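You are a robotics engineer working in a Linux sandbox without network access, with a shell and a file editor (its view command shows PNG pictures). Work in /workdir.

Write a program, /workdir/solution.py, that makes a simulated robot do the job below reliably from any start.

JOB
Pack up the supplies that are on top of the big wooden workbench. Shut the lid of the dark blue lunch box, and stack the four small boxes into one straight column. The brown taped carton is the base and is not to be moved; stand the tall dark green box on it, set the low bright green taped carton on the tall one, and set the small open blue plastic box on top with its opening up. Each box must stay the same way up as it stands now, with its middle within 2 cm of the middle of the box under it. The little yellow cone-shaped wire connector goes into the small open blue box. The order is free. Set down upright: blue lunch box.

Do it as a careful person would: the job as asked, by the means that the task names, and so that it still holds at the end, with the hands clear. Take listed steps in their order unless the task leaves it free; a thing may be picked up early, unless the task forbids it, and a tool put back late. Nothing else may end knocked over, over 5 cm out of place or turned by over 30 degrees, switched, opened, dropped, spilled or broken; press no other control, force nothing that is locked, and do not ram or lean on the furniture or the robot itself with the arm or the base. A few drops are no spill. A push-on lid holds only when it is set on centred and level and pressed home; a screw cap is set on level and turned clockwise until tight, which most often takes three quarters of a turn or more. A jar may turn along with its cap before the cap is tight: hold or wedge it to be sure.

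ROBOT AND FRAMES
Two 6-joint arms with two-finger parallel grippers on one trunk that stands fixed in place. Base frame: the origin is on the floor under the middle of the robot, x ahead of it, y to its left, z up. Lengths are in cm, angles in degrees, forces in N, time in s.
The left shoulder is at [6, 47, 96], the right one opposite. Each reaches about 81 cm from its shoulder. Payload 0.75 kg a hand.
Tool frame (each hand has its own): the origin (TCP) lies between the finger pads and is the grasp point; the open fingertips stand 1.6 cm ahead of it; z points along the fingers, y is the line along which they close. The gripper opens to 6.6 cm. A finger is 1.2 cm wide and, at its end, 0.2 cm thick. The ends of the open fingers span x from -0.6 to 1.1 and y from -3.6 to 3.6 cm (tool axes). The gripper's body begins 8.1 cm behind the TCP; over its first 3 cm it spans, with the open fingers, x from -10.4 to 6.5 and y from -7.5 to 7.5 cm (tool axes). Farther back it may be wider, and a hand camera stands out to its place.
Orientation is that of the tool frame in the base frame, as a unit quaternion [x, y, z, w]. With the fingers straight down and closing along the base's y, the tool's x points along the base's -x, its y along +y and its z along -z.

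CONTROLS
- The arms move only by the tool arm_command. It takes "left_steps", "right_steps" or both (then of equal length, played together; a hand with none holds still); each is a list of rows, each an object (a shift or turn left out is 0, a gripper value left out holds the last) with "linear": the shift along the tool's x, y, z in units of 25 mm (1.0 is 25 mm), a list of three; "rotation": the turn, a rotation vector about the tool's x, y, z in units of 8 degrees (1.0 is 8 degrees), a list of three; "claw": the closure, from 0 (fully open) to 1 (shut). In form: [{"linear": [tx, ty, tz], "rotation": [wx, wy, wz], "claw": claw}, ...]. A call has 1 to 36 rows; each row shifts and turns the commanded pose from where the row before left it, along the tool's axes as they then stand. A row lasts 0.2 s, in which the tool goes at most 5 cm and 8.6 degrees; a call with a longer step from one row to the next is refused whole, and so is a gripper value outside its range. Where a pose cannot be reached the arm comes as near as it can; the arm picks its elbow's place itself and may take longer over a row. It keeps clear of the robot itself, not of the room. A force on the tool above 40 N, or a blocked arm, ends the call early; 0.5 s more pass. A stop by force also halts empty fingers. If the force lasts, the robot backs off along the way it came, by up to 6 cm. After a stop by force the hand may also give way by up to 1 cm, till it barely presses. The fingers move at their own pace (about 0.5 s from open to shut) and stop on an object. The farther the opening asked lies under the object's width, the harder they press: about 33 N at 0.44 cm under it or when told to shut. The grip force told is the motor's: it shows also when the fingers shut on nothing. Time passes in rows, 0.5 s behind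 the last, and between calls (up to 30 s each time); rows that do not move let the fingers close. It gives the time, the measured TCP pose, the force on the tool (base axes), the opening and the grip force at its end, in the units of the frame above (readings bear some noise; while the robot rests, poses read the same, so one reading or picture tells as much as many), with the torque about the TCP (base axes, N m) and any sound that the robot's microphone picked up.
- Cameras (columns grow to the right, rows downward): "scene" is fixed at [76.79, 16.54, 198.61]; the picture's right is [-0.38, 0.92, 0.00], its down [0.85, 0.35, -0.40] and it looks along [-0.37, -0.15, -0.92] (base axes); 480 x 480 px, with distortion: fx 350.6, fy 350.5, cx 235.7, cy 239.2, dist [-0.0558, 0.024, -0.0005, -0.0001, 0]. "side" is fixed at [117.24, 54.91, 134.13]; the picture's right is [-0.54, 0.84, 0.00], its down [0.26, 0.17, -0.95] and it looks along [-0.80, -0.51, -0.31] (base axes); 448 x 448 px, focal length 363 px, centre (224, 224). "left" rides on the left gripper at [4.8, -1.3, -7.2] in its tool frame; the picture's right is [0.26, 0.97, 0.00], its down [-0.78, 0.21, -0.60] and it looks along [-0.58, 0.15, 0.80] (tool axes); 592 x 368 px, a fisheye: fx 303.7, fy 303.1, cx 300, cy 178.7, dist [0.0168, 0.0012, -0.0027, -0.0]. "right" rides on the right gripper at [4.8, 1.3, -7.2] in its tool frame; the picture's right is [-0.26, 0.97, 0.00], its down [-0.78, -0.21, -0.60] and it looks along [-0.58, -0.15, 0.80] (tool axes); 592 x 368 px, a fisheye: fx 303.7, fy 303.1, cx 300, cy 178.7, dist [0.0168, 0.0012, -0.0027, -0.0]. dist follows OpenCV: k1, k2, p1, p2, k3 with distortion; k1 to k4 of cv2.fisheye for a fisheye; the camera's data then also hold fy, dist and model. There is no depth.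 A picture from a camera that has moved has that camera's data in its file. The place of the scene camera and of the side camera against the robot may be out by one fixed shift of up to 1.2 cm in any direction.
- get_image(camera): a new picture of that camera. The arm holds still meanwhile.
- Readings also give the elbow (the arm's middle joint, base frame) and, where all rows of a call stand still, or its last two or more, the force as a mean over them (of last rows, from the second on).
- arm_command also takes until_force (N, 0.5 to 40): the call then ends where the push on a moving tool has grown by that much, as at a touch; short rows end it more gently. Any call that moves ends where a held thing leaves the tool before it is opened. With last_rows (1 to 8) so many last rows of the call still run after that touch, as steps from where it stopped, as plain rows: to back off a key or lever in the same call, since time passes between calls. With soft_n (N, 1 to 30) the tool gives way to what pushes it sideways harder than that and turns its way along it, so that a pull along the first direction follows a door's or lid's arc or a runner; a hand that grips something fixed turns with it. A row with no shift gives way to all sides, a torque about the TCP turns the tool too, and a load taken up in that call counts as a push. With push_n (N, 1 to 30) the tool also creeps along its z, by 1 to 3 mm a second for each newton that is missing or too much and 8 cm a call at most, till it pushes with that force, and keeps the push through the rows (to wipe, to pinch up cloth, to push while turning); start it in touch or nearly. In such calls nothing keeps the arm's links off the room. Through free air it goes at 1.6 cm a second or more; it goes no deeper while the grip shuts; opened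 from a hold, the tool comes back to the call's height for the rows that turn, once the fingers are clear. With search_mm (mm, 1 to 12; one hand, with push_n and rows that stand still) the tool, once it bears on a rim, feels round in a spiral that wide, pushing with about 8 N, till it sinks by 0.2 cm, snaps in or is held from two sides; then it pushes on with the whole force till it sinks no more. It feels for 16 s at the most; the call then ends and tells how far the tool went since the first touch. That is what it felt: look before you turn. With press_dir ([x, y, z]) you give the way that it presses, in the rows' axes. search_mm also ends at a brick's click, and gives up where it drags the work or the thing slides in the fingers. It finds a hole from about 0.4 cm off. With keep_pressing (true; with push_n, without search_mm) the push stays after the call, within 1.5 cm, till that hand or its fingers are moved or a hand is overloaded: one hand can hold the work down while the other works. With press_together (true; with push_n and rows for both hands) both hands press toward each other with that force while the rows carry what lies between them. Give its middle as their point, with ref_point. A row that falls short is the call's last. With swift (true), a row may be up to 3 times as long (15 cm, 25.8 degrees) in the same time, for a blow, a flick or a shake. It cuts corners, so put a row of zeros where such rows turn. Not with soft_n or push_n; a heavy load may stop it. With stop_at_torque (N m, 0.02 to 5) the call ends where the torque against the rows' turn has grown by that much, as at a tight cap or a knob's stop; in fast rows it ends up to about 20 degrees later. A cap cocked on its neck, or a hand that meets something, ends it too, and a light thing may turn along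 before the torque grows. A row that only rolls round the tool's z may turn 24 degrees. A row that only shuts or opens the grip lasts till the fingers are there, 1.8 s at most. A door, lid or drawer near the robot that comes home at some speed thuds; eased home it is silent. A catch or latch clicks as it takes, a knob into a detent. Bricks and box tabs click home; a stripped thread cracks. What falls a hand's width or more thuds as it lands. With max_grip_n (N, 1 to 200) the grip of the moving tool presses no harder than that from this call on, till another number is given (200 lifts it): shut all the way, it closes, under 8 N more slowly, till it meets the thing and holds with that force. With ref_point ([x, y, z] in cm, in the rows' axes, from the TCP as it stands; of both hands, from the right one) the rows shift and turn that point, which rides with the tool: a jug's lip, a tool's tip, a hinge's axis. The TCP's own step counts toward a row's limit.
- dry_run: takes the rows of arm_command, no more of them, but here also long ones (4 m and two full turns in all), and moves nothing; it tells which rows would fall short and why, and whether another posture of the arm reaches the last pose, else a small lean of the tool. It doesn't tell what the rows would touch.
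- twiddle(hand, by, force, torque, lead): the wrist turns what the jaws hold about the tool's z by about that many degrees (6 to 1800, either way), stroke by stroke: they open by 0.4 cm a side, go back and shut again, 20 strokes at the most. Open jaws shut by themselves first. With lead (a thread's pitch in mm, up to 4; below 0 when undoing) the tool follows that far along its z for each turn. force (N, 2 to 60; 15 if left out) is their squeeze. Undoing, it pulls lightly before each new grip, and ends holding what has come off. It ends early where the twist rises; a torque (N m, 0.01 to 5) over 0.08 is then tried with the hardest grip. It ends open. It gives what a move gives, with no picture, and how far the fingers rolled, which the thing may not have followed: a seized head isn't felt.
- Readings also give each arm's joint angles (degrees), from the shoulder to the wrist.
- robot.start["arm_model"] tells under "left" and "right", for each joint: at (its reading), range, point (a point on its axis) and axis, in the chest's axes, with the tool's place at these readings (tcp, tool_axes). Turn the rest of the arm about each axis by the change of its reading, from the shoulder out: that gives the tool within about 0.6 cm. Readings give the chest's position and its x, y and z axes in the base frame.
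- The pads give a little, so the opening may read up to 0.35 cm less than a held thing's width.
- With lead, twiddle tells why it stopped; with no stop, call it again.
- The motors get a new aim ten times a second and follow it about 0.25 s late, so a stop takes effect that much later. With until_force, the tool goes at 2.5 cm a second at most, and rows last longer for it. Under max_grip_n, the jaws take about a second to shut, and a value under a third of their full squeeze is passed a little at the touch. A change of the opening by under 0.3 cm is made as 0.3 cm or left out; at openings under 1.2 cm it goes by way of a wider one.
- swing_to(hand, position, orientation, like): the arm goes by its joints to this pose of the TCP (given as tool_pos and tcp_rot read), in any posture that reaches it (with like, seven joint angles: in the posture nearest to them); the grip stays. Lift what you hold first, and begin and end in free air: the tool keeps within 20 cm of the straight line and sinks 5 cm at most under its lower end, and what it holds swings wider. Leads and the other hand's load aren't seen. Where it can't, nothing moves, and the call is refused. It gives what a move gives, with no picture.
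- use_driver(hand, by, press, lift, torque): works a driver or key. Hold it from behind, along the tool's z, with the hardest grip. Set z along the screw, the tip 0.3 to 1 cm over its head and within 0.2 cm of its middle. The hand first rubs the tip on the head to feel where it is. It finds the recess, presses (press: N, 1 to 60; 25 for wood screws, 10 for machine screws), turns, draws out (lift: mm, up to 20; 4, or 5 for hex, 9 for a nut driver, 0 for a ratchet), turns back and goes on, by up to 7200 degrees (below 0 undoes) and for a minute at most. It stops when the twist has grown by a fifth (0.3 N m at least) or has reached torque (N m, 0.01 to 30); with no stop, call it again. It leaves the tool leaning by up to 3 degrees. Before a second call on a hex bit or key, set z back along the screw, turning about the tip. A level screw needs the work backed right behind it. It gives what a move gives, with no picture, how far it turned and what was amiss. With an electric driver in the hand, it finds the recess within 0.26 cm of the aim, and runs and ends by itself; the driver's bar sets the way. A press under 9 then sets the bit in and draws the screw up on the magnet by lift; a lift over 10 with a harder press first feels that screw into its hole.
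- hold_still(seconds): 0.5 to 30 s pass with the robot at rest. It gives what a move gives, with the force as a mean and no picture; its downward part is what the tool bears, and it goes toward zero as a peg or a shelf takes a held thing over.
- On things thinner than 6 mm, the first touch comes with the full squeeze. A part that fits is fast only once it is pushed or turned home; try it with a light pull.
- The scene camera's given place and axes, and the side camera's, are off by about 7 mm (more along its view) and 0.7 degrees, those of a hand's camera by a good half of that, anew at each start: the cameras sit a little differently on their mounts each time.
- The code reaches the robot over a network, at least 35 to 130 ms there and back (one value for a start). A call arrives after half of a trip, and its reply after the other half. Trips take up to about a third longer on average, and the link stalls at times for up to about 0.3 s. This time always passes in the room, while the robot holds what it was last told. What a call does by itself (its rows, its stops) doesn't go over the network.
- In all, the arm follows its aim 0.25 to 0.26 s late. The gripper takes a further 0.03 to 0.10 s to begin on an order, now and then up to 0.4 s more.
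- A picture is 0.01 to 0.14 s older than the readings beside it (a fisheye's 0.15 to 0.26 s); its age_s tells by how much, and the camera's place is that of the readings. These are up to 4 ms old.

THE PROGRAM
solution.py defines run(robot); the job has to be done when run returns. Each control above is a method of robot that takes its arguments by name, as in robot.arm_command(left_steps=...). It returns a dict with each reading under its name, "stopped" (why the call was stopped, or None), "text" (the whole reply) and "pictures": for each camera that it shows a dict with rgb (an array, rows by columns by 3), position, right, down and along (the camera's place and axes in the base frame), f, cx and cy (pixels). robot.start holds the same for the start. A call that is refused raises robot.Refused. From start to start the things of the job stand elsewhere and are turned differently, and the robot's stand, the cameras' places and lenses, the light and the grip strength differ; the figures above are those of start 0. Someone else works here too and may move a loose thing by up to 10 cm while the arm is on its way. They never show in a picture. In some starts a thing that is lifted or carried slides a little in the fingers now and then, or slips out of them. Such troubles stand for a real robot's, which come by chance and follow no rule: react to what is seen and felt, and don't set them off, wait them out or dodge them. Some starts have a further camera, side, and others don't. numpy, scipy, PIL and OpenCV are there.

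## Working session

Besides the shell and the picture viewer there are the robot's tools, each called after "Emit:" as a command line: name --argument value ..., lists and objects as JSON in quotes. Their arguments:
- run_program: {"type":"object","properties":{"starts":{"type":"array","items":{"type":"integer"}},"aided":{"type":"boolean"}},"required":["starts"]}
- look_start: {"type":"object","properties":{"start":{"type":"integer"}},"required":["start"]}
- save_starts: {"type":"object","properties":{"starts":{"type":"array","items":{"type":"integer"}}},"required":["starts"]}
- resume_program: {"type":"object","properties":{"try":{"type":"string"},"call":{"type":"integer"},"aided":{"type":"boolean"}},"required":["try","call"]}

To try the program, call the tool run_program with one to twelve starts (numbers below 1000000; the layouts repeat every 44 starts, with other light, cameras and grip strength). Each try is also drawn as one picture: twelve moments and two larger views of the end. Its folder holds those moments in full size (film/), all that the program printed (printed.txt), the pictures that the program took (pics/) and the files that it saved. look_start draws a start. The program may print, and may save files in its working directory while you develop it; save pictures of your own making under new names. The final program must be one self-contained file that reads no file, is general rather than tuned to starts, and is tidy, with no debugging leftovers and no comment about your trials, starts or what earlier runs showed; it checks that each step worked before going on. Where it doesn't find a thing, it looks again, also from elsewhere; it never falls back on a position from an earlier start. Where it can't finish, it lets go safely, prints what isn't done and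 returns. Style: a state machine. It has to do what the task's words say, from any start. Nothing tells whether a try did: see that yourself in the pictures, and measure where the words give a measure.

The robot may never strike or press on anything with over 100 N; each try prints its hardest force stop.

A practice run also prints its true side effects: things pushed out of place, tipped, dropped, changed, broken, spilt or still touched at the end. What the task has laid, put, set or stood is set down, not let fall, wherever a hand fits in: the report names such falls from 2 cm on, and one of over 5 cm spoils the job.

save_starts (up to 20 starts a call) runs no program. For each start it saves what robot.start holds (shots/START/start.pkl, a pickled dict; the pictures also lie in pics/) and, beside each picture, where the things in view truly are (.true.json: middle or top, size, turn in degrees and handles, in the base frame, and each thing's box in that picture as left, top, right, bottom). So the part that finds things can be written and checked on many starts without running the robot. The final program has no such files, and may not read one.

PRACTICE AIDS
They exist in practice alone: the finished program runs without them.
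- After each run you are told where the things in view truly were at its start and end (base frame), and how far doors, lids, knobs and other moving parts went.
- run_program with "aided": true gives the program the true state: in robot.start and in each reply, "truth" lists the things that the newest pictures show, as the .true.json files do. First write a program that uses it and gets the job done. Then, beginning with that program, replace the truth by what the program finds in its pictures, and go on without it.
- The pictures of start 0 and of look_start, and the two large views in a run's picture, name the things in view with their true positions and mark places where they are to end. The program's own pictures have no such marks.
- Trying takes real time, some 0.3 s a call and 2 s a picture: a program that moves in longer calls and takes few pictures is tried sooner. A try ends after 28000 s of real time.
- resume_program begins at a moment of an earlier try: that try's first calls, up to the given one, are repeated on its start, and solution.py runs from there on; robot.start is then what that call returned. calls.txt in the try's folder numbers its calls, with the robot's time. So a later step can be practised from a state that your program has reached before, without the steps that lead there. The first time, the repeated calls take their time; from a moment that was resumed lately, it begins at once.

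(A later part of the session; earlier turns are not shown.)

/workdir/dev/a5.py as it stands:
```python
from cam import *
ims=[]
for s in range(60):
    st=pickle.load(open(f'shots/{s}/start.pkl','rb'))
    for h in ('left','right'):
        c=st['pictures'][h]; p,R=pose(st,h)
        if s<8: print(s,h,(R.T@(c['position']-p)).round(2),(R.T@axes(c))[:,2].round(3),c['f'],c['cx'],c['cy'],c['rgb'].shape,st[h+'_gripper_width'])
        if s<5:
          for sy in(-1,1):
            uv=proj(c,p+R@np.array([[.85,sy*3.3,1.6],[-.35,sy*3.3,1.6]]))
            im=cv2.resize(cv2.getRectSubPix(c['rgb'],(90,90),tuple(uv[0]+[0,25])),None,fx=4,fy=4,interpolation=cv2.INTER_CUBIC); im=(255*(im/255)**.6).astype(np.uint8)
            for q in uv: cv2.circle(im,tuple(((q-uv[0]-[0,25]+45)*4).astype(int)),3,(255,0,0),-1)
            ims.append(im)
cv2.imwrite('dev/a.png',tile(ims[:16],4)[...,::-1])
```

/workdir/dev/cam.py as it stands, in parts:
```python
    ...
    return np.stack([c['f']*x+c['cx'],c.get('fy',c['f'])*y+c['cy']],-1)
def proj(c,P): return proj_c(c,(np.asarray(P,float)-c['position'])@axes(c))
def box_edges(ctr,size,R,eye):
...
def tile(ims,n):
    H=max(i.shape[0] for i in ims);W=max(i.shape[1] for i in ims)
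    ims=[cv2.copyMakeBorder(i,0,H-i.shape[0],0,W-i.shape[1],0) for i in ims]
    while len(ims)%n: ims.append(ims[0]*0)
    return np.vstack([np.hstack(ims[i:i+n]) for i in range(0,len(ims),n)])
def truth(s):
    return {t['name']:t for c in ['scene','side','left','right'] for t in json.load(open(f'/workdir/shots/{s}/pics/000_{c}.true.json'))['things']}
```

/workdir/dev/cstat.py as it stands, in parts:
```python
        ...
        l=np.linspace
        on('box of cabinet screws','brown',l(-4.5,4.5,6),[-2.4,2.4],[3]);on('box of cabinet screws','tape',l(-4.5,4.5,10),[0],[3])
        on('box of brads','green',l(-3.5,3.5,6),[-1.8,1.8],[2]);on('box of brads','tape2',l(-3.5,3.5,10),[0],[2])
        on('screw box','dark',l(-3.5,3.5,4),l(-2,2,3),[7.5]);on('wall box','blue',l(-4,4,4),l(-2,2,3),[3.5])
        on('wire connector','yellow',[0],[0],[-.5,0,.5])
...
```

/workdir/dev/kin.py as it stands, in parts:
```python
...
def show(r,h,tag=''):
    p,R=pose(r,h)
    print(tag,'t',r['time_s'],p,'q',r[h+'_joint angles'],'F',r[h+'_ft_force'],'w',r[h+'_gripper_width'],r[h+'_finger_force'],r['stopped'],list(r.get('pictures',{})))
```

View /workdir/dev/a.png

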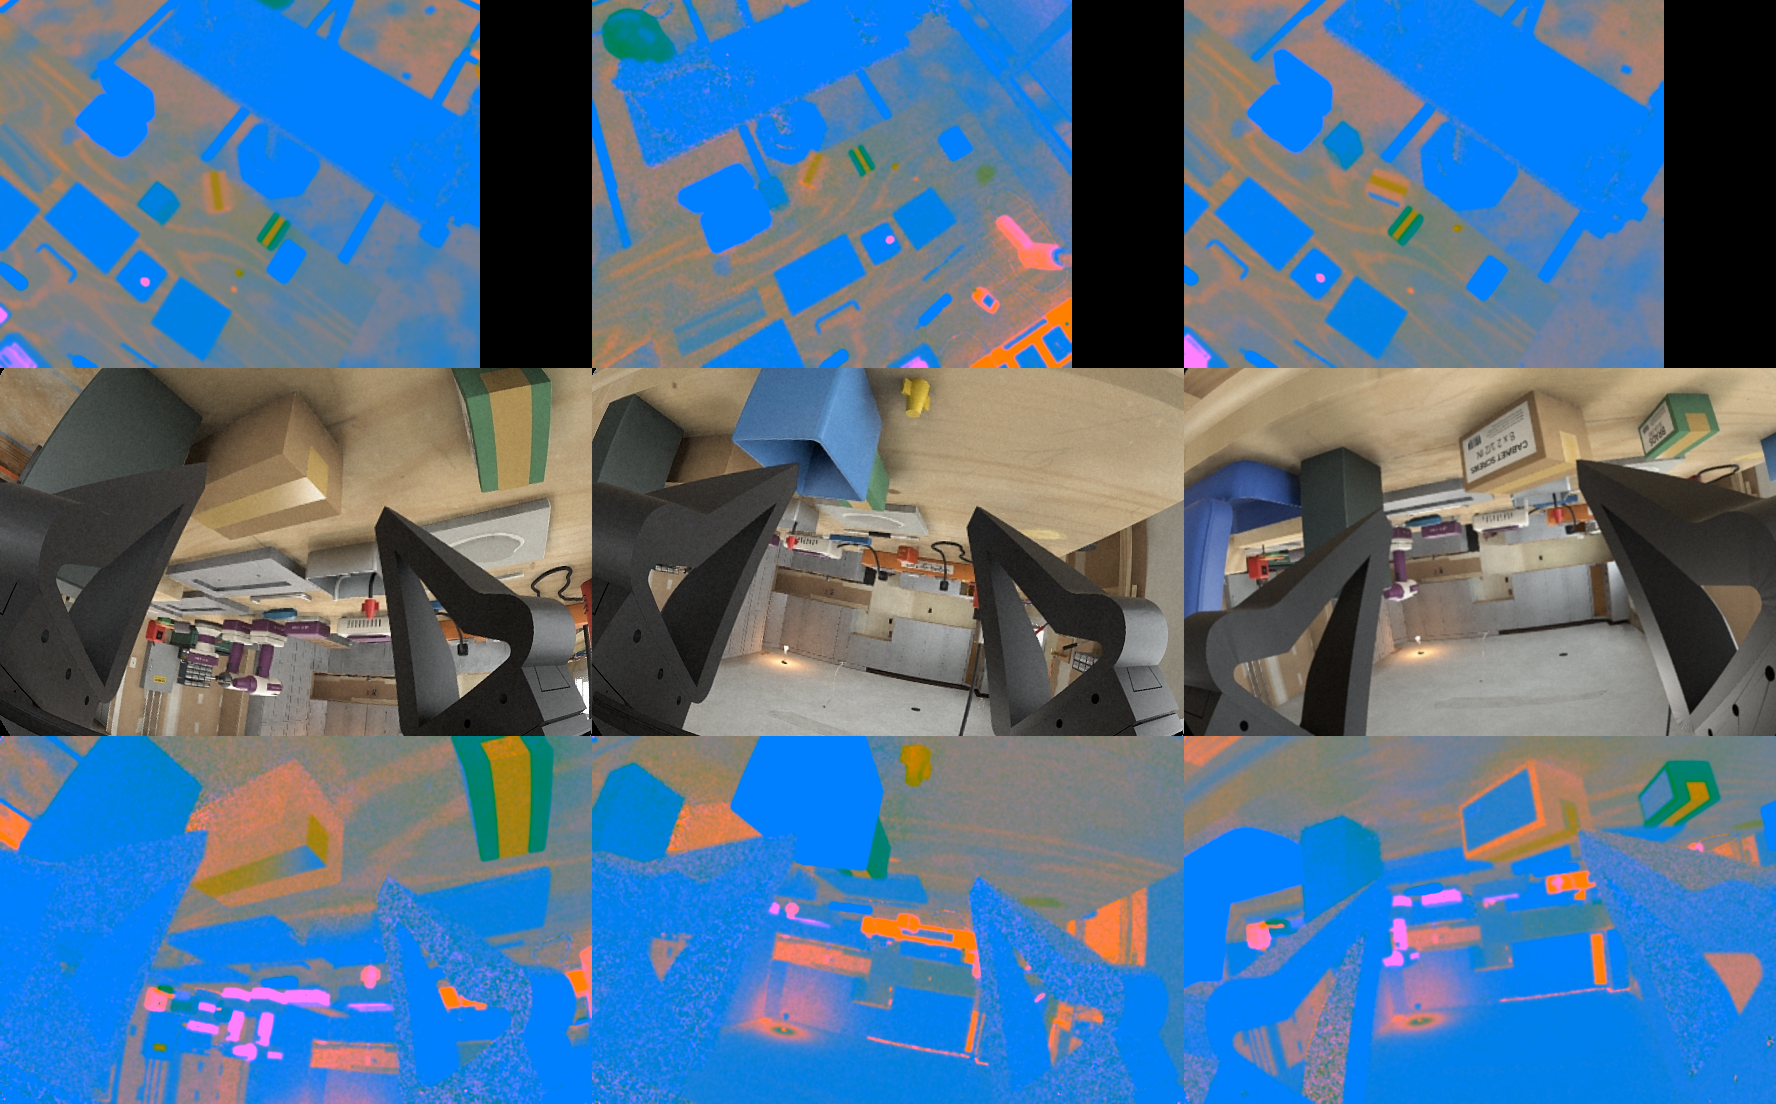

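```bash
cd /workdir; sed -i 's/uv=proj(c,p+R@np.array(\[\[.85,sy\*3.3,1.6\],\[-.35,sy\*3.3,1.6\]\]))/uv=proj(c,p+np.array([[.85,sy*3.3,1.6],[-.35,sy*3.3,1.6]])@R.T)/; s/fx=4,fy=4/fx=3,fy=3/; s/+45)\*4/+45)*3/; s/ims\[:16\],4/ims[:12],4/' dev/a5.py; rm dev/a.png; python3 dev/a5.py
```

```text
0 left [ 4.9  -1.23 -7.34] [-0.576  0.154  0.803] 303.7 300.0 178.7 (368, 592, 3) 6.61
0 right [ 4.83  1.25 -7.19] [-0.577 -0.153  0.802] 303.7 300.0 178.7 (368, 592, 3) 6.61
1 left [ 4.86 -1.23 -7.32] [-0.577  0.153  0.802] 303.7 300.0 178.7 (368, 592, 3) 6.59
1 right [ 4.83  1.25 -7.18] [-0.577 -0.153  0.802] 303.7 300.0 178.7 (368, 592, 3) 6.59
2 left [ 4.83 -1.3  -7.32] [-0.578  0.152  0.802] 303.7 300.0 178.7 (368, 592, 3) 6.6
2 right [ 4.85  1.31 -7.2 ] [-0.578 -0.154  0.802] 303.7 300.0 178.7 (368, 592, 3) 6.6
3 left [ 4.6  -1.29 -7.06] [-0.577  0.153  0.802] 303.7 300.0 178.7 (368, 592, 3) 6.6
3 right [ 4.85  1.32 -7.2 ] [-0.578 -0.153  0.802] 303.7 300.0 178.7 (368, 592, 3) 6.6
4 left [ 4.88 -1.27 -7.3 ] [-0.577  0.153  0.802] 303.7 300.0 178.7 (368, 592, 3) 6.6
4 right [ 4.82  1.28 -7.16] [-0.577 -0.154  0.802] 303.7 300.0 178.7 (368, 592, 3) 6.6
5 left [ 4.8  -1.26 -7.32] [-0.578  0.154  0.802] 303.7 300.0 178.7 (368, 592, 3) 6.61
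5 right [ 4.88  1.25 -7.19] [-0.577 -0.152  0.803] 303.7 300.0 178.7 (368, 592, 3) 6.61
6 left [ 4.87 -1.29 -7.26] [-0.578  0.153  0.802] 303.7 300.0 178.7 (368, 592, 3) 6.6
6 right [ 4.84  1.3  -7.21] [-0.576 -0.154  0.803] 303.7 300.0 178.7 (368, 592, 3) 6.6
7 left [ 4.89 -1.25 -7.28] [-0.577  0.153  0.802] 303.7 300.0 178.7 (368, 592, 3) 6.6
7 right [ 4.8   1.28 -7.19] [-0.578 -0.152  0.802] 303.7 300.0 178.7 (368, 592, 3) 6.6
```

View /workdir/dev/a.png

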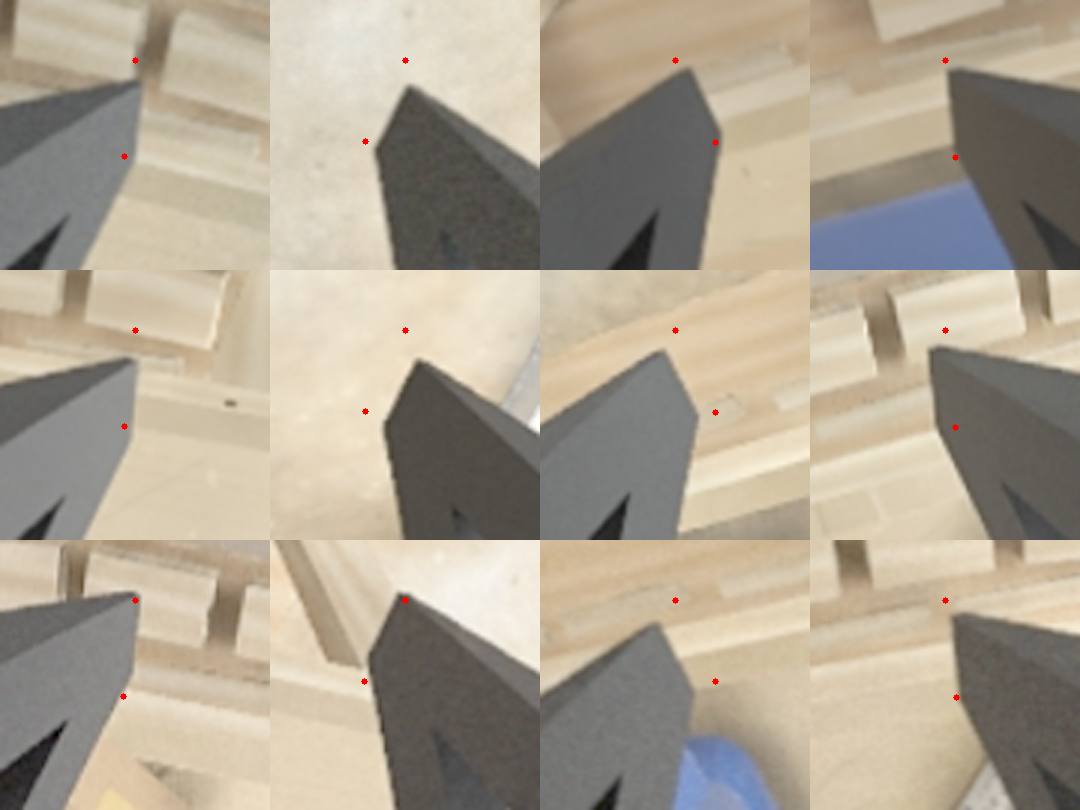

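```bash
mkdir -p /workdir/dev/parts; cd /workdir/dev/parts; cat > 10_head.py <<'E'
"""Shut the lunch box, put the wire connector into the open box and stack the four boxes.

The scene camera gives the layout. A hand's own camera lines its fingers up with what it grips,
and the other hand's camera watches each box on to the column. Boxes that the stacking arm
cannot reach are passed to it by way of the bench.

Lengths are in cm, angles in degrees, forces in N. A pose is a 4 x 4 matrix in the base frame.
"""
import itertools
from dataclasses import dataclass
from enum import Enum, auto

import cv2
import numpy as np
from scipy.spatial.transform import Rotation

BENCH = 90.0
WORK_AREA = ((40.0, 82.0), (-64.0, 66.0))
X, Y, Z = np.eye(3)
RANDOM = np.random.default_rng(0)


class Trouble(Exception):
    """A step did not work out."""


# ---------------------------------------------------------------------------------- geometry

def turn(axis, degrees):
    """Rotation matrices about axis 0, 1 or 2."""
    angle = np.radians(np.asarray(degrees, float))
    i, j = (axis + 1) % 3, (axis + 2) % 3
    matrix = np.zeros(angle.shape + (3, 3))
    matrix[..., axis, axis] = 1
    matrix[..., i, i] = matrix[..., j, j] = np.cos(angle)
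    matrix[..., j, i], matrix[..., i, j] = np.sin(angle), -np.sin(angle)
    return matrix


def pose_of(position=(0, 0, 0), axes=np.eye(3)):
    position = np.asarray(position, float)
    pose = np.zeros(np.broadcast_shapes(position.shape[:-1], axes.shape[:-2]) + (4, 4))
    pose[..., :3, :3], pose[..., :3, 3], pose[..., 3, 3] = axes, position, 1
    return pose


def inverse(pose):
    axes = np.swapaxes(pose[..., :3, :3], -1, -2)
    return pose_of(-(axes @ pose[..., :3, 3:])[..., 0], axes)


def carry(pose, points):
    """Points given in a pose's frame, in the frame around it."""
    return points @ np.swapaxes(pose[..., :3, :3], -1, -2) + pose[..., None, :3, 3]


def shifted(pose, shift):
    return pose_of(shift) @ pose


def twist(values, pivot):
    """The motion by a shift and a rotation vector (six values) about a pivot."""
    axes = Rotation.from_rotvec(values[..., 3:].reshape(-1, 3), degrees=True).as_matrix()
    axes = axes.reshape(values.shape[:-1] + (3, 3))
    return pose_of(values[..., :3] + pivot - axes @ pivot, axes)


def between(start, end):
    """The shift and the rotation vector, in base axes, from one pose to another."""
    turned = Rotation.from_matrix(end[:3, :3] @ start[:3, :3].T).as_rotvec(degrees=True)
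    return np.r_[end[:3, 3] - start[:3, 3], turned]


def wrap(angle, period=360):
    return (angle + period / 2) % period - period / 2


def heading(vector):
    return np.degrees(np.arctan2(vector[..., 1], vector[..., 0]))


def lean(pose):
    return np.degrees(np.arccos(np.clip(pose[..., 2, 2], -1, 1)))


def norm(vectors):
    return np.sqrt((np.asarray(vectors) ** 2).sum(-1))


def grid(*ranges):
    return np.stack(np.meshgrid(*ranges, indexing="ij"), -1).reshape(-1, len(ranges))


def cells(length, spacing):
    """The middles of equal cells that fill a length centred on zero."""
    count = max(1, round(length / spacing))
    return (np.arange(count) + 0.5) * length / count - length / 2


def ramp(values, zero, one):
    return np.clip((values - zero) / (one - zero), 0, 1)


E
cat > 20_shapes.py <<'E'
# ------------------------------------------------------------------------------------ shapes

class Shape:
    """What a camera sees of a thing: small coloured patches of its surface, and its edges."""

    def __init__(self, size):
        self.size = np.array(size, float)
        self.points, self.normals = np.zeros((0, 3)), np.zeros((0, 3))
        self.areas, self.paints = np.zeros(0), np.zeros(0, int)
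        self.edges = []

    def add_patches(self, points, normals, area, paints):
        count = len(points)
        self.points = np.r_[self.points, points]
        self.normals = np.r_[self.normals, np.broadcast_to(normals, (count, 3))]
        self.areas = np.r_[self.areas, np.broadcast_to(area, count)]
        self.paints = np.r_[self.paints, np.broadcast_to(paints, count)]

    def add_block(self, size, paint_at, spacing, pose=np.eye(4)):
        """The six faces of a block; paint_at(points, normal) tells their colours."""
        size = np.array(size, float)
        for axis, side in itertools.product(range(3), (-1, 1)):
            ranges = [cells(length, spacing) for length in size]
            ranges[axis] = [side * size[axis] / 2]
            points, normal = grid(*ranges), side * np.eye(3)[axis]
            self.add_patches(carry(pose, points), pose[:3, :3] @ normal,
                             size.prod() / size[axis] / len(points), paint_at(points, normal))

    def add_outline(self, paint):
        """The twelve edges of the shape's block, each with the two faces that meet in it."""
        for axis, a, b in itertools.product(range(3), (-1, 1), (-1, 1)):
            along, first, second = np.roll(np.eye(3), -axis, 0) * [[1], [a], [b]]
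            middle = (first + second) * self.size / 2
            self.add_edge(middle, along * self.size / 2, first, second, paint)

    def add_edge(self, middle, half, first, second, paint, inward=None):
        """A line between two faces, or on one face with its paint lying towards inward."""
        self.edges.append((np.array(middle, float), half, first, second, paint, inward))


def plain_box(size, paint):
    shape = Shape(size)
    shape.add_block(size, lambda points, normal: paint, 0.7)
    shape.add_outline(paint)
    return shape


def taped_carton(size, paint, labelled, tape_width, tape_drop):
    """Tape runs along the top and down both ends; either long side may bear the label."""
    length, _, height = size

    def paint_at(points, normal):
        taped = (np.abs(points[:, 1]) < tape_width / 2) & (points[:, 2] > height / 2 - tape_drop)
        return np.where(taped, Paint.TAPE, labelled if normal[1] else paint)

    shape = Shape(size)
    shape.add_block(size, paint_at, 0.55)
    shape.add_outline(paint)
    for side in (-1, 1):
        y = side * tape_width / 2
        shape.add_edge((0, y, height / 2), X * length / 2, Z, Z, paint, side * Y)
        for end in (-1, 1):
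            middle = (end * length / 2, y, (height - tape_drop) / 2)
            shape.add_edge(middle, Z * tape_drop / 2, end * X, end * X, paint, side * Y)
        middle = (side * length / 2, 0, height / 2 - tape_drop)
        shape.add_edge(middle, Y * tape_width / 2, side * X, side * X, paint, -Z)
    return shape


E
cat > 30_view.py <<'E'
# ------------------------------------------------------------------------------------ seeing

WOOD_TINT = np.array([0.12, -0.25])


class View:
    """One picture, with its camera and how well each pixel matches each paint."""

    def __init__(self, picture):
        self.pose = pose_of(picture["position"],
                            np.transpose([picture[key] for key in ("right", "down", "along")]))
        self.focal = np.array([picture["f"], picture.get("fy", picture["f"])])
        self.centre = np.array([picture["cx"], picture["cy"]])
        self.fisheye = picture.get("model") == "fisheye"
        self.distortion = np.array(picture.get("dist", np.zeros(5)), float)
        self.rgb = np.asarray(picture["rgb"], np.float32)
        self.opponent = cv2.GaussianBlur(self.rgb, (0, 0), 0.6) @ np.float32(
            [[0.33, 2.0, 0.0], [0.34, -2.0, 1.3], [0.33, 0.0, -1.3]])
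        self.matches = self.match_paints()
        self.open = np.ones(self.rgb.shape[:2], np.float32)

    def match_paints(self):
        """Colours are taken as log ratios, with the bare wood in the picture as the reference."""
        logs = np.log(cv2.GaussianBlur(self.rgb, (0, 0), 1.0 if self.fisheye else 0.6) + 4)
        red, blue, light = logs[..., 0] - logs[..., 1], logs[..., 2] - logs[..., 1], logs[..., 1]
        tint, level = WOOD_TINT, 5.0
        for reach in (0.09, 0.05, 0.04):
            wood = (np.abs(red - tint[0]) < reach) & (np.abs(blue - tint[1]) < reach + 0.02)
            wood &= light > 4.6
            if wood.mean() > 0.03:
                tint, level = np.median([red[wood], blue[wood]], axis=1), np.median(light[wood])
        red, blue, light = red + WOOD_TINT[0] - tint[0], blue + WOOD_TINT[1] - tint[1], light - level
        grey = ramp(np.hypot(red - 0.03, blue + 0.04), 0.15, 0.09)
        match = np.zeros((len(Paint),) + red.shape, np.float32)
        match[Paint.BLUE] = (ramp(red, -0.08, -0.2) * ramp(blue, -0.02, 0.1)
                             * ramp(red + 0.8 * blue, 0.04, -0.04))
        match[Paint.NAVY] = (ramp(blue, 0.08, 0.2) * ramp(red, 0.0, -0.05)
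                             * ramp(red + 0.8 * blue, -0.04, 0.04))
        match[Paint.GREEN] = ramp(red, 0.0, -0.14) * ramp(blue, -0.1, -0.18)
        match[Paint.DARK] = (ramp(light, -0.15, -0.45) * ramp(red, 0.03, -0.06) * ramp(red, -0.3, -0.2)
                             * ramp(blue, 0.12, 0.04) * ramp(blue, -0.26, -0.18))
        match[Paint.YELLOW] = ramp(blue, -0.48, -0.62) * ramp(red, 0.32, 0.24) * ramp(red, -0.05, 0.03)
        match[Paint.BROWN] = (ramp(red, 0.12, 0.18) * ramp(red, 0.36, 0.3)
                              * ramp(blue, -0.2, -0.28) * ramp(blue, -0.56, -0.46))
        match[Paint.TAPE] = np.maximum(
            ramp(blue - red * 0.5, -0.42, -0.52) * ramp(red, 0.02, 0.1) * ramp(red, 0.32, 0.26),
            0.5 * ramp(light, 0.15, 0.3))
        match[Paint.GREEN_SIDE] = np.maximum(match[Paint.GREEN], 0.7 * grey)
        match[Paint.BROWN_SIDE] = np.maximum(match[Paint.BROWN], 0.7 * grey)
        return match

    def pixels(self, points):
        """Where points given in the camera's frame show."""
        k = self.distortion
        if self.fisheye:
            radius = norm(points[..., :2])[..., None] + 1e-9
            angle = np.arctan2(radius, points[..., 2:])
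            square = angle * angle
            bent = angle * (1 + square * (k[0] + square * (k[1] + square * (k[2] + square * k[3]))))
            flat = points[..., :2] * np.where(angle < 1.6, bent, angle) / radius
        else:
            flat = points[..., :2] / np.maximum(points[..., 2:], 1e-3)
            square = (flat * flat).sum(-1, keepdims=True)
            skew = k[[3, 2]] * square + 2 * flat * (flat @ k[[3, 2]])[..., None]
            flat = flat * (1 + square * (k[0] + square * (k[1] + square * k[4]))) + skew
        return flat * self.focal + self.centre

    @staticmethod
    def sample(image, pixels):
        """The image's values at rows of pixels; zero outside it."""
        pixels = np.clip(pixels, -9, 9999).astype(np.float32)
        return cv2.remap(image, pixels[..., 0], pixels[..., 1], cv2.INTER_LINEAR)

    def cover(self, shape, relative, chosen):
        """Per pose of the shape in the camera's frame: the area of its patches that matches
        their paint, and the area of them that shows at all (both in pixels)."""
        points = carry(relative, shape.points[chosen])
        normals = shape.normals[chosen] @ np.swapaxes(relative[..., :3, :3], -1, -2)
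        facing = np.maximum(-(normals * points).sum(-1), 0) / norm(points) ** 3
        pixels = self.pixels(points)
        areas = facing * shape.areas[chosen] * self.focal.prod() * self.sample(self.open, pixels)
        matching = np.zeros(len(relative))
        for paint in np.unique(shape.paints[chosen]):
            mine = shape.paints[chosen] == paint
            matching += (self.sample(self.matches[paint], pixels[:, mine]) * areas[:, mine]).sum(-1)
        return matching, areas.sum(-1)


def hidden_behind(eye, points, blocks, balls):
    """Which points are hidden from the eye by blocks (pose, size) or balls (x, y, z, radius)."""
    hidden = np.zeros(len(points), bool)
    for pose, size in blocks:
        origin = carry(inverse(pose), eye[None])
        rays = carry(inverse(pose), points) - origin + 1e-9
        ends = (np.multiply.outer([-0.5, 0.5], size)[:, None] - origin) / rays
        enter, leave = ends.min(0).max(-1), ends.max(0).min(-1)
        hidden |= (enter < leave) & (leave > 0) & (enter < 0.995)
    if len(balls):
        rays, middles = points - eye, balls[:, :3] - eye
        nearest = np.clip(rays @ middles.T / norm(rays)[:, None] ** 2, 0, 1)
        hidden |= (norm(nearest[..., None] * rays[:, None] - middles) < balls[:, 3]).any(-1)
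    return hidden


class Fit:
    """The pose of a shape that best explains a view.

    Both the shape and the camera may be off from where they are thought to be: `doubt` and
    `camera_doubt` are the standard deviations of their shifts and turns, the camera's about `pivot`.
    """

    def __init__(self, view, shape, guess, doubt, camera_doubt=np.zeros(6), pivot=np.zeros(3),
                 blocks=(), balls=()):
        self.view, self.shape, self.guess, self.pivot = view, shape, guess, pivot
        self.blocks, self.balls = blocks, balls
        self.doubt = np.r_[doubt, camera_doubt].astype(float)
        self.free = self.doubt > 0
        self.state = np.zeros(self.free.sum())
        self.covariance = np.eye(len(self.state))
        self.fill = self.shown = self.outline = 0.0

    def poses(self, states):
        """The shape's and the camera's poses for states counted in standard deviations."""
        values = np.zeros(states.shape[:-1] + (12,))
        values[..., self.free] = states * self.doubt[self.free]
        return (twist(values[..., :6], self.guess[:3, 3]) @ self.guess,
                twist(values[..., 6:], self.pivot) @ self.view.pose)

    def relative(self, states):
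        pose, camera = self.poses(states)
        return inverse(camera) @ pose

    @property
    def pose(self):
        return self.poses(self.state)[0]

    @property
    def camera(self):
        return self.poses(self.state)[1]

    def unhidden(self, points):
        pose, camera = self.poses(self.state)
        return ~hidden_behind(camera[:3, 3], carry(pose, points), self.blocks, self.balls)

    def patches_in_sight(self, most):
        eye = inverse(self.relative(self.state))[:3, 3]
        rays = eye - self.shape.points
        facing = (rays * self.shape.normals).sum(-1) > -0.15 * norm(rays)
        chosen = np.flatnonzero(facing & self.unhidden(self.shape.points))
        return np.sort(RANDOM.permutation(chosen)[:most])

    def search(self, rounds=12, tries=300):
        """Random search for the pose whose patches cover the most matching colour."""
        spread = np.eye(len(self.state)) * 1.3
        for step in range(rounds):
            chosen = self.patches_in_sight(400 if step < rounds - 3 else 1000)
            if len(chosen) < 10:
                break
            states = self.state + RANDOM.normal(size=(tries * (1 if step else 4), len(spread))) @ spread
            matching, area = self.view.cover(self.shape, self.relative(states), chosen)
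            score = (2 * matching - area) / (area.max() + 1) - 0.002 * (states ** 2).sum(-1)
            best = states[np.argsort(score)[-tries // 10:]]
            offsets = best - self.state
            spread = np.linalg.cholesky(0.7 * offsets.T @ offsets / len(best) * (0.6 if step else 0.4)
                                        + 0.35 * spread.T @ spread).T
            self.state = best[-tries // 20:].mean(0)
        return self.judge()

    def judge(self):
        """fill: how much of what shows has the right colour; shown: how much of the shape shows."""
        relative = self.relative(self.state)
        points = carry(relative, self.shape.points)
        facing = np.maximum(-(self.shape.normals @ relative[:3, :3].T * points).sum(-1), 0)
        whole = (facing / norm(points) ** 3 * self.shape.areas).sum() * self.view.focal.prod()
        chosen = self.patches_in_sight(None)
        self.fill = self.shown = 0.0
        if len(chosen):
            matching, area = self.view.cover(self.shape, relative[None], chosen)
            self.fill, self.shown = matching[0] / (area[0] + 1), area[0] / (whole + 1)
        return self

    def edge_samples(self):
        """Points on the edges in sight, their directions, a point on the painted side of each,
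        the paint, and whether it is a crease between two faces in sight."""
        eye = inverse(self.relative(self.state))[:3, 3]
        rows = []
        for middle, half, first, second, paint, inward in self.shape.edges:
            ray = (eye - middle) / norm(eye - middle)
            seen = sorted((ray @ first, ray @ second))
            crease = inward is None and seen[0] > 0
            if seen[1] < 0.08 or (crease and seen[0] < 0.05 and ray @ first * (ray @ second) < 0):
                continue
            inside = -(first + second) if inward is None else inward
            count = int(np.clip(norm(half) * self.view.focal[0] / norm(eye - middle) / 1.5, 3, 30))
            for point in middle + np.outer(cells(1.85, 1.85 / count), half):
                rows.append((point, half / norm(half), inside, paint, crease and seen[0] > 0.06))
        if not rows:
            return None
        columns = [np.array(column) for column in zip(*rows)]
        pixels = self.view.pixels(carry(self.relative(self.state), columns[0]))
        keep = self.unhidden(columns[0]) & (self.view.sample(self.view.open, pixels[None])[0] > 0.99)
        return [column[keep] for column in columns] if keep.sum() > 8 else None

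    def find_edges(self, samples, reach):
        """Across each sample: the outward normal, where the picture's edge lies, and its weight."""
        points, along, inside, paints, creases = samples
        view, relative = self.view, self.relative(self.state)
        here, ahead, within = (view.pixels(carry(relative, points + step * 0.05))
                               for step in (0, along, inside))
        tangent = (ahead - here) / (norm(ahead - here)[:, None] + 1e-9)
        normal = tangent[:, ::-1] * [1, -1]
        normal *= np.where(((within - here) * normal).sum(-1) > 0, -1, 1)[:, None]
        offsets = np.arange(-reach, reach + 0.1, 0.5)
        line = here[:, None] + offsets[:, None] * normal[:, None]
        normals, tangents = normal[:, None], tangent[:, None]
        step = sum(view.sample(view.opponent, line + normals + side * tangents)
                   - view.sample(view.opponent, line - normals + side * tangents)
                   for side in (-1.5, 0, 1.5)) / 3
        strength = norm(step)
        painted = np.zeros_like(strength)
        for paint in np.unique(paints):
            mine = paints == paint
            inner, outer = (view.sample(view.matches[paint], (line + side * normals)[mine])
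                            for side in (-2, 2.5))
            painted[mine] = np.where(creases[mine, None], (inner + outer) / 3, inner * (1 - 0.6 * outer))
        clear = np.minimum(*(view.sample(view.open, line + side * normals) for side in (-2, 2))) > 0.99
        peak = (strength >= np.roll(strength, 1, 1)) & (strength >= np.roll(strength, -1, 1))
        worth = strength / (strength + 12) * ramp(strength, 3, 7) * (0.1 + painted) * peak * clear
        worth[:, [0, -1]] = 0
        best = np.clip((worth * np.exp(-(offsets / reach) ** 2)).argmax(1), 1, len(offsets) - 2)
        before, top, after = (strength[np.arange(len(best)), best + i] for i in (-1, 0, 1))
        fine = np.clip(0.25 * (after - before) / (2 * top - before - after + 1e-6), -0.5, 0.5)
        found = here + (offsets[best] + fine)[:, None] * normal
        return normal, found, worth[np.arange(len(best)), best]

    def polish(self, reaches=(8, 6, 4, 3, 2, 2)):
        """Gauss-Newton steps that lay the shape's edges on the picture's."""
        size = len(self.state)
        for reach in reaches:
            samples = self.edge_samples()
            if samples is None:
                self.outline = 0.0
                break
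            normal, found, worth = self.find_edges(samples, reach)
            for _ in range(3):
                states = self.state + np.r_[np.zeros((1, size)), 0.01 * np.eye(size)]
                misses = ((self.view.pixels(carry(self.relative(states), samples[0])) - found)
                          * normal).sum(-1)
                slopes, miss = (misses[1:] - misses[0]) / 0.01, misses[0]
                weights = worth / (1 + (miss / (0.3 * reach)) ** 2) ** 2
                self.covariance = np.linalg.inv((slopes * weights) @ slopes.T + np.eye(size))
                self.state = self.state - self.covariance @ (slopes @ (weights * miss) + self.state)
            outer = ~samples[4]
            self.outline = ((np.abs(miss) < 1.2) & (worth > 0.12))[outer].sum() / max(outer.sum(), 1)
            self.marks = found, worth, miss
        return self.judge()


E
cat > 15_paint.py <<'E'
class Paint(IntEnum):
    BLUE = 0
    NAVY = 1
    GREEN = 2
    DARK = 3
    YELLOW = 4
    BROWN = 5
    TAPE = 6
    GREEN_SIDE = 7
    BROWN_SIDE = 8


E
sed -i 's/from enum import Enum, auto/from enum import Enum, IntEnum, auto/' 10_head.py
cd ..; cat > vis.py <<'E'
import sys,glob,pickle,json,time
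exec(''.join(open(f).read() for f in sorted(glob.glob('/workdir/dev/parts/[123]*.py'))))
from cam import truth,tile,pose,fk
SHAPES={'screw box':plain_box((8.5,6,15),Paint.DARK),'wall box':plain_box((9.5,5.7,7),Paint.BLUE),
 'box of brads':taped_carton((9,5,4),Paint.GREEN,Paint.GREEN_SIDE,2.3,1.6),'box of cabinet screws':taped_carton((11,7,6),Paint.BROWN,Paint.BROWN_SIDE,2.4,2.4)}
def tp(t): return pose_of(t['centre'],turn(2,t['yaw']))
def drawfit(im,f,sc=1,off=(0,0),col=(255,0,255)):
    rel=f.relative(f.state); eye=inverse(rel)[:3,3]
    for m,h,a,b,_,_ in f.shape.edges:
        if max((eye-m)@a,(eye-m)@b)>0:
            uv=f.view.pixels(carry(rel,m+np.linspace(-1,1,9)[:,None]*h))
            if np.abs(uv).max()<3000: cv2.polylines(im,[(((uv-off+.5)*sc-.5)*8).astype(np.int32)],False,col,1,cv2.LINE_AA,3)
def crop(f,size=300,text=''):
    uv=f.view.pixels(carry(f.relative(f.state),f.shape.points)); H,W=f.view.rgb.shape[:2]; uv=np.clip(uv,0,[W,H])
    lo,hi=uv.min(0),uv.max(0); h=int((hi-lo).max()*.62+5); c=((lo+hi)/2).astype(int)
    im=cv2.copyMakeBorder(f.view.rgb.astype(np.uint8),400,400,400,400,0)[c[1]-h+400:c[1]+h+400,c[0]-h+400:c[0]+h+400]
    im=cv2.resize(im,(size,size),interpolation=cv2.INTER_CUBIC); drawfit(im,f,size/(2*h),c-h)
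    cv2.putText(im,text,(3,14),0,0.45,(255,255,255),3);cv2.putText(im,text,(3,14),0,0.45,(200,0,0),1); return im
def finger_mask(view,tool,w):
    for s in(-1,1):
        P=np.array([(.2+sx*(.5+.33*d),s*(w/2+o),1.6-d) for d in np.linspace(0,7.5,16) for sx in(-1,1) for o in(.13*d,.15+min(.42*d,3))])
        uv=view.pixels(carry(inverse(view.pose)@tool,P)).reshape(-1,4,2)
        for a,b in zip(uv[:-1],uv[1:]): cv2.fillConvexPoly(view.open,cv2.convexHull(np.r_[a,b].astype(np.int32)),0)
    view.open=cv2.erode(view.open,np.ones((15,15)))
E
cat > a6.py <<'E'
from vis import *
ims=[];out=[]
for run,s in(('007_start10',10),('007_start18',18),('004_start0',0)):
    log=pickle.load(open(f'/workdir/runs/{run}/log.pkl','rb')); T=truth(s)
    for n,k,o in log:
        if 'left_tool_pos' in o: last=o
        if n=='get_image' and k['camera'] in('left','right'):
            h=k['camera']; v=View(o['pictures'][h]); tool=pose_of(*pose(last,h)); finger_mask(v,tool,last[h+'_gripper_width'])
            for name,sh in SHAPES.items():
                bl=[(tp(T[m]),SHAPES[m].size+.6) for m in SHAPES if m!=name]
                f=Fit(v,sh,tp(T[name]),np.zeros(6),[.8,.8,.8,3.5,3.5,3.5],tool[:3,3],bl).judge()
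                if f.shown<.55 or norm(f.relative(f.state)[:3,3])>38: continue
                t=time.time(); f.search().polish(); t=time.time()-t
                e=between(tool,f.camera@inverse(v.pose)@tool)
                print(len(ims),s,h,name[-6:].ljust(6),'d%2.0f fill %.2f shown %.2f out %.2f'%(norm(f.relative(f.state)[:3,3]),f.fill,f.shown,f.outline),e.round(1),np.round(last[h+'_joint angles']).astype(int)[[0,1,3,4,5,6]])
                ims.append(crop(f,220,'%d %.2f %.2f'%(len(ims),f.fill,f.outline)))
print(t)
cv2.imwrite('/workdir/dev/a.png',tile(ims[:48],8)[...,::-1])
E
python3 a6.py
```

```text
0 10 left ll box d25 fill 0.99 shown 1.00 out 0.96 [-0.5 -0.4  0.3  2.3 -2.2 -1. ] [ -1   0 113   5  18  -6]
1 10 left  brads d28 fill 0.92 shown 1.00 out 0.88 [-0.7 -1.2  0.1  0.6 -1.7 -3.4] [ 48   3 120 -82  37 107]
2 10 left screws d33 fill 0.78 shown 1.00 out 0.75 [-0.6 -1.1  0.1  0.8 -2.  -3.3] [ 48   3 120 -82  37 107]
3 10 left ll box d33 fill 0.93 shown 0.96 out 0.74 [ 0.  -0.9 -0.6  2.8 -2.8  0.3] [ 18  -3 110  19  34 -28]
4 10 left  brads d30 fill 0.81 shown 1.00 out 0.81 [-0.3  0.1  0.   2.6 -2.1 -1.1] [ 18  -3 110  19  34 -28]
5 10 left  brads d23 fill 0.89 shown 1.00 out 0.75 [-0.7 -0.8  0.3  0.1 -2.5 -2.1] [ 40  12 105 -20  11  22]
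6 10 left screws d27 fill 0.72 shown 1.00 out 0.87 [-0.5 -0.8  0.1  0.6 -2.8 -2.1] [ 40  12 105 -20  11  22]
7 10 left ll box d31 fill 0.86 shown 0.56 out 0.51 [-0.2 -0.5  0.1  2.1 -2.7 -1.9] [  9  -8 124   6  21  -8]
8 10 left ll box d22 fill 1.00 shown 0.98 out 0.96 [-0.4 -0.2  0.1  2.8 -3.  -0.2] [ 0 20 71  0 61 -1]
9 10 left ll box d38 fill 0.97 shown 1.00 out 0.94 [-0.3 -0.5 -0.6  3.8 -3.9  0.4] [26 17 62 -1 80  2]
10 10 left  brads d30 fill 0.68 shown 1.00 out 0.76 [ 0.4  0.1  0.   2.8 -3.4  1.2] [26 17 62 -1 80  2]
11 10 left  brads d21 fill 0.92 shown 1.00 out 0.75 [-0.4 -1.   0.4  0.9 -3.  -2.5] [ 40  17  95 -45  40  68]
12 10 left screws d26 fill 0.98 shown 0.71 out 0.83 [-0.5 -1.1  0.7  0.7 -1.7 -1.1] [ 40  17  95 -45  40  68]
13 10 left ew box d35 fill 0.95 shown 0.59 out 0.54 [-0.   0.2 -0.   2.  -2.5 -1.5] [ 61  39  38 -35  86  62]
14 10 left  brads d38 fill 0.71 shown 1.00 out 0.74 [-0.2 -0.8  0.6  0.5 -4.4  0. ] [ 61  39  38 -35  86  62]
15 10 left screws d32 fill 0.83 shown 1.00 out 0.95 [-0.1 -0.4  0.4  0.3 -4.4 -0.5] [ 61  39  38 -35  86  62]
16 10 left ll box d35 fill 0.94 shown 1.00 out 0.73 [-0.4 -0.8 -0.1  4.9 -3.6 -1.4] [ 19   3  92 -12  67  30]
17 10 left  brads d32 fill 0.82 shown 0.79 out 0.81 [ 0.1 -0.   0.6  3.  -3.  -1.1] [ 19   3  92 -12  67  30]
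18 10 left ll box d27 fill 0.99 shown 1.00 out 1.00 [-0.4 -0.4  0.   2.5 -2.  -1. ] [  0   1 101   1  39  -2]
19 10 left ll box d37 fill 0.97 shown 1.00 out 0.93 [-0.6 -0.3 -0.6  3.5 -4.  -0.4] [26  6 85 -2 59  4]
20 10 left  brads d29 fill 0.80 shown 1.00 out 0.73 [ 0.2  0.2  0.2  2.5 -3.3  0.4] [26  6 85 -2 59  4]
21 10 left  brads d23 fill 0.91 shown 1.00 out 0.75 [-0.3 -0.8  0.4  1.3 -3.5 -1.9] [ 37  11  98 -33  38  51]
22 10 left screws d29 fill 0.96 shown 0.75 out 0.80 [-0.1 -0.9  0.4  0.9 -3.7 -1.4] [ 37  11  98 -33  38  51]
23 10 left  brads d30 fill 0.72 shown 0.98 out 0.86 [-0.3 -0.9  0.6  0.2 -3.1 -1.5] [ 56  31  70 -45  56  70]
24 10 left screws d24 fill 0.75 shown 0.98 out 0.90 [-0.3 -0.5  0.4  0.2 -3.3 -1.9] [ 56  31  70 -45  56  70]
25 10 right ew box d35 fill 0.85 shown 1.00 out 0.79 [-0.  -0.1  0.3 -3.  -1.9  0.3] [ 50   3  78 -25  79  52]
26 10 right  brads d36 fill 0.69 shown 1.00 out 0.77 [ 0.  -0.4  0.8 -2.9 -2.1  0.6] [ 66  34  61 -49  69  77]
27 10 right screws d30 fill 0.73 shown 0.98 out 0.90 [ 0.2 -0.1  0.7 -2.9 -2.   0.4] [ 66  34  61 -49  69  77]
28 10 right ew box d36 fill 0.98 shown 0.98 out 0.88 [-0.3  0.4  0.3 -3.  -2.8  2.3] [ 69   2 110 -66  67 101]
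29 10 right ew box d36 fill 0.99 shown 1.00 out 1.00 [-0.   0.1  0.3 -2.7 -2.7  1.5] [ 64  -6 129 -78  53 111]
30 10 right  brads d28 fill 0.68 shown 0.82 out 0.83 [ 0.1 -0.2  0.3 -2.9 -2.   0.9] [ 55  50  34 -34  70  55]
31 10 right screws d20 fill 0.73 shown 0.91 out 0.84 [ 0.1  0.2  0.3 -3.  -1.9  0.5] [ 55  50  34 -34  70  55]
32 10 right ew box d35 fill 0.94 shown 1.00 out 0.62 [-0.1  0.4  0.3 -2.9 -2.7  1.2] [ 59  -2 101 -45  64  74]
33 18 left ll box d25 fill 0.99 shown 0.96 out 0.83 [-0.9  0.5  0.2 -0.6 -0.8  1.3] [ 20 -27 141  19  19 -24]
34 18 left  brads d26 fill 0.60 shown 0.98 out 0.71 [-0.7 -0.1  0.9  1.7 -1.6  2.2] [20 18 68  2 75 -5]
35 18 left  brads d26 fill 0.92 shown 0.73 out 0.94 [-0.5 -0.2  0.7  1.  -1.6  1.8] [ 30  14  78 -12  71  31]
36 18 left screws d29 fill 0.92 shown 0.82 out 0.84 [-0.2  0.1  0.7  0.9 -1.   1. ] [ 30  14  78 -12  71  31]
37 18 left  brads d22 fill 0.85 shown 0.79 out 0.63 [-0.6  0.6  0.3  0.9 -1.5  2.2] [ 31  23  69  10  61 -20]
38 18 left screws d24 fill 0.82 shown 0.88 out 0.89 [-0.6  0.7  0.4  0.7 -1.4  1.7] [ 31  23  69  10  61 -20]
39 18 left ll box d27 fill 1.00 shown 0.69 out 0.74 [-1.  -2.1 -0.   2.2 -4.   4.5] [ 47 -27 136 -42  49  69]
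40 18 left ll box d21 fill 1.00 shown 1.00 out 0.71 [-1.  -0.5  0.1 -0.8 -2.6  0.6] [ 54  -6 133 -72  47 108]
41 18 left ll box d22 fill 0.99 shown 0.81 out 0.99 [-1.4  0.4  0.3 -1.2 -1.3  1.3] [ 22 -18 129  -2  25   3]
42 18 left  brads d25 fill 0.94 shown 0.56 out 0.86 [-0.7 -0.2  0.8  0.2 -1.5  1.8] [ 32  10  88 -19  57  39]
43 18 left screws d28 fill 0.92 shown 0.78 out 0.90 [-0.6 -0.   0.7  0.2 -1.6  0.9] [ 32  10  88 -19  57  39]
44 18 left  brads d21 fill 0.77 shown 0.68 out 0.67 [-0.4  0.7 -0.3  0.4 -3.9  1.9] [ 30  31  53   9  75 -24]
45 18 left screws d23 fill 0.81 shown 0.90 out 0.84 [-0.3  0.5  0.5  0.7 -1.5  2. ] [ 30  31  53   9  75 -24]
46 18 left ll box d30 fill 0.99 shown 0.73 out 0.94 [-1.3  0.7  0.5 -0.9 -1.1  2.1] [ 15 -32 129   5  47  -8]
47 18 left ll box d23 fill 0.99 shown 0.97 out 0.83 [-1.4  1.   0.6 -1.  -0.9  1.9] [ 20 -17 123  10  37 -15]
48 18 left  brads d30 fill 0.85 shown 0.63 out 0.85 [-0.6 -0.2  0.5 -0.1 -2.3  1.3] [ 39   6  86 -25  68  53]
49 18 left screws d31 fill 0.78 shown 0.58 out 0.94 [-0.7 -0.1  0.5  0.1 -2.7  0.5] [ 39   6  86 -25  68  53]
50 18 left  brads d30 fill 0.88 shown 0.65 out 0.94 [-0.6 -0.2  0.8  0.2 -1.9  2.4] [ 33   6  86 -15  68  33]
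51 18 left screws d32 fill 0.88 shown 0.83 out 0.81 [-0.4 -0.   0.8  0.5 -1.6  1.5] [ 33   6  86 -15  68  33]
52 18 left ll box d19 fill 0.93 shown 0.57 out 0.82 [-1.1  0.9  0.  -1.  -4.  -0.4] [ 40   1 101  -8  40  12]
53 18 left screws d31 fill 0.84 shown 0.87 out 0.94 [-0.5  0.5  0.5  0.2 -1.   1.1] [ 40   1 101  -8  40  12]
54 18 right ew box d31 fill 0.94 shown 0.91 out 0.80 [-0.3 -0.7  1.3 -2.9 -2.9 -0.9] [ 79  24  65 -46  82  81]
55 18 right ew box d19 fill 0.99 shown 0.97 out 0.84 [-0.9 -0.5  1.6 -3.1 -3.8 -0.6] [ 70  41  58 -53  67  81]
56 18 right ll box d26 fill 0.97 shown 0.51 out 0.86 [ 0.4  0.6 -0.   0.1 -3.6 -1.7] [ 70  41  58 -53  67  81]
57 18 right  brads d37 fill 0.61 shown 0.81 out 0.68 [-0.6 -0.5  1.1 -1.9 -3.7 -0.3] [ 70  41  58 -53  67  81]
58 18 right screws d29 fill 0.92 shown 0.59 out 0.85 [-0.4 -0.4  1.8 -2.1 -2.2 -0.5] [ 70  41  58 -53  67  81]
59 18 right ew box d33 fill 0.95 shown 1.00 out 0.99 [-0.1 -0.1  0.6 -2.2 -4.3 -1.3] [ 84  38  45 -48  96  82]
60 0 left ll box d37 fill 0.96 shown 1.00 out 0.66 [-1.1 -0.7 -0.1 -1.6  3.7  3.3] [ 24 -13  96 -18  62  28]
61 0 left ll box d22 fill 0.99 shown 0.93 out 0.96 [-0.4  0.4 -0.8 -2.7  2.2  2.6] [  6 -10 120 -14  20  18]
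62 0 left ll box d20 fill 0.97 shown 1.00 out 0.91 [-0.7  0.  -0.3 -2.4  1.1  1.7] [ 5 13 81 -2 67  5]
63 0 left  brads d22 fill 0.91 shown 0.74 out 0.71 [ 0.6  1.7 -0.7 -0.9  2.3  3.9] [ 46  25  79 -53  47  73]
64 0 left  brads d20 fill 0.78 shown 0.91 out 0.69 [ 0.3  1.  -0.8 -0.8  4.   2.4] [32 22 84 -5 22  6]
65 0 left screws d31 fill 0.78 shown 0.88 out 0.84 [ 0.2  1.1 -0.4 -0.2  3.9  2.5] [32 22 84 -5 22  6]
66 0 left ll box d35 fill 0.96 shown 1.00 out 0.64 [-0.5 -1.1 -0.  -1.8  2.8  2.6] [ 25 -11  96 -18  61  28]
67 0 left ll box d36 fill 0.95 shown 1.00 out 0.65 [-0.9 -0.8 -0.2 -1.3  3.3  3.3] [ 25 -11  96 -17  61  28]
68 0 left ll box d36 fill 0.96 shown 1.00 out 0.66 [-1.  -0.8 -0.1 -1.5  3.3  3.2] [ 25 -11  96 -18  61  28]
0.18947434425354004
```

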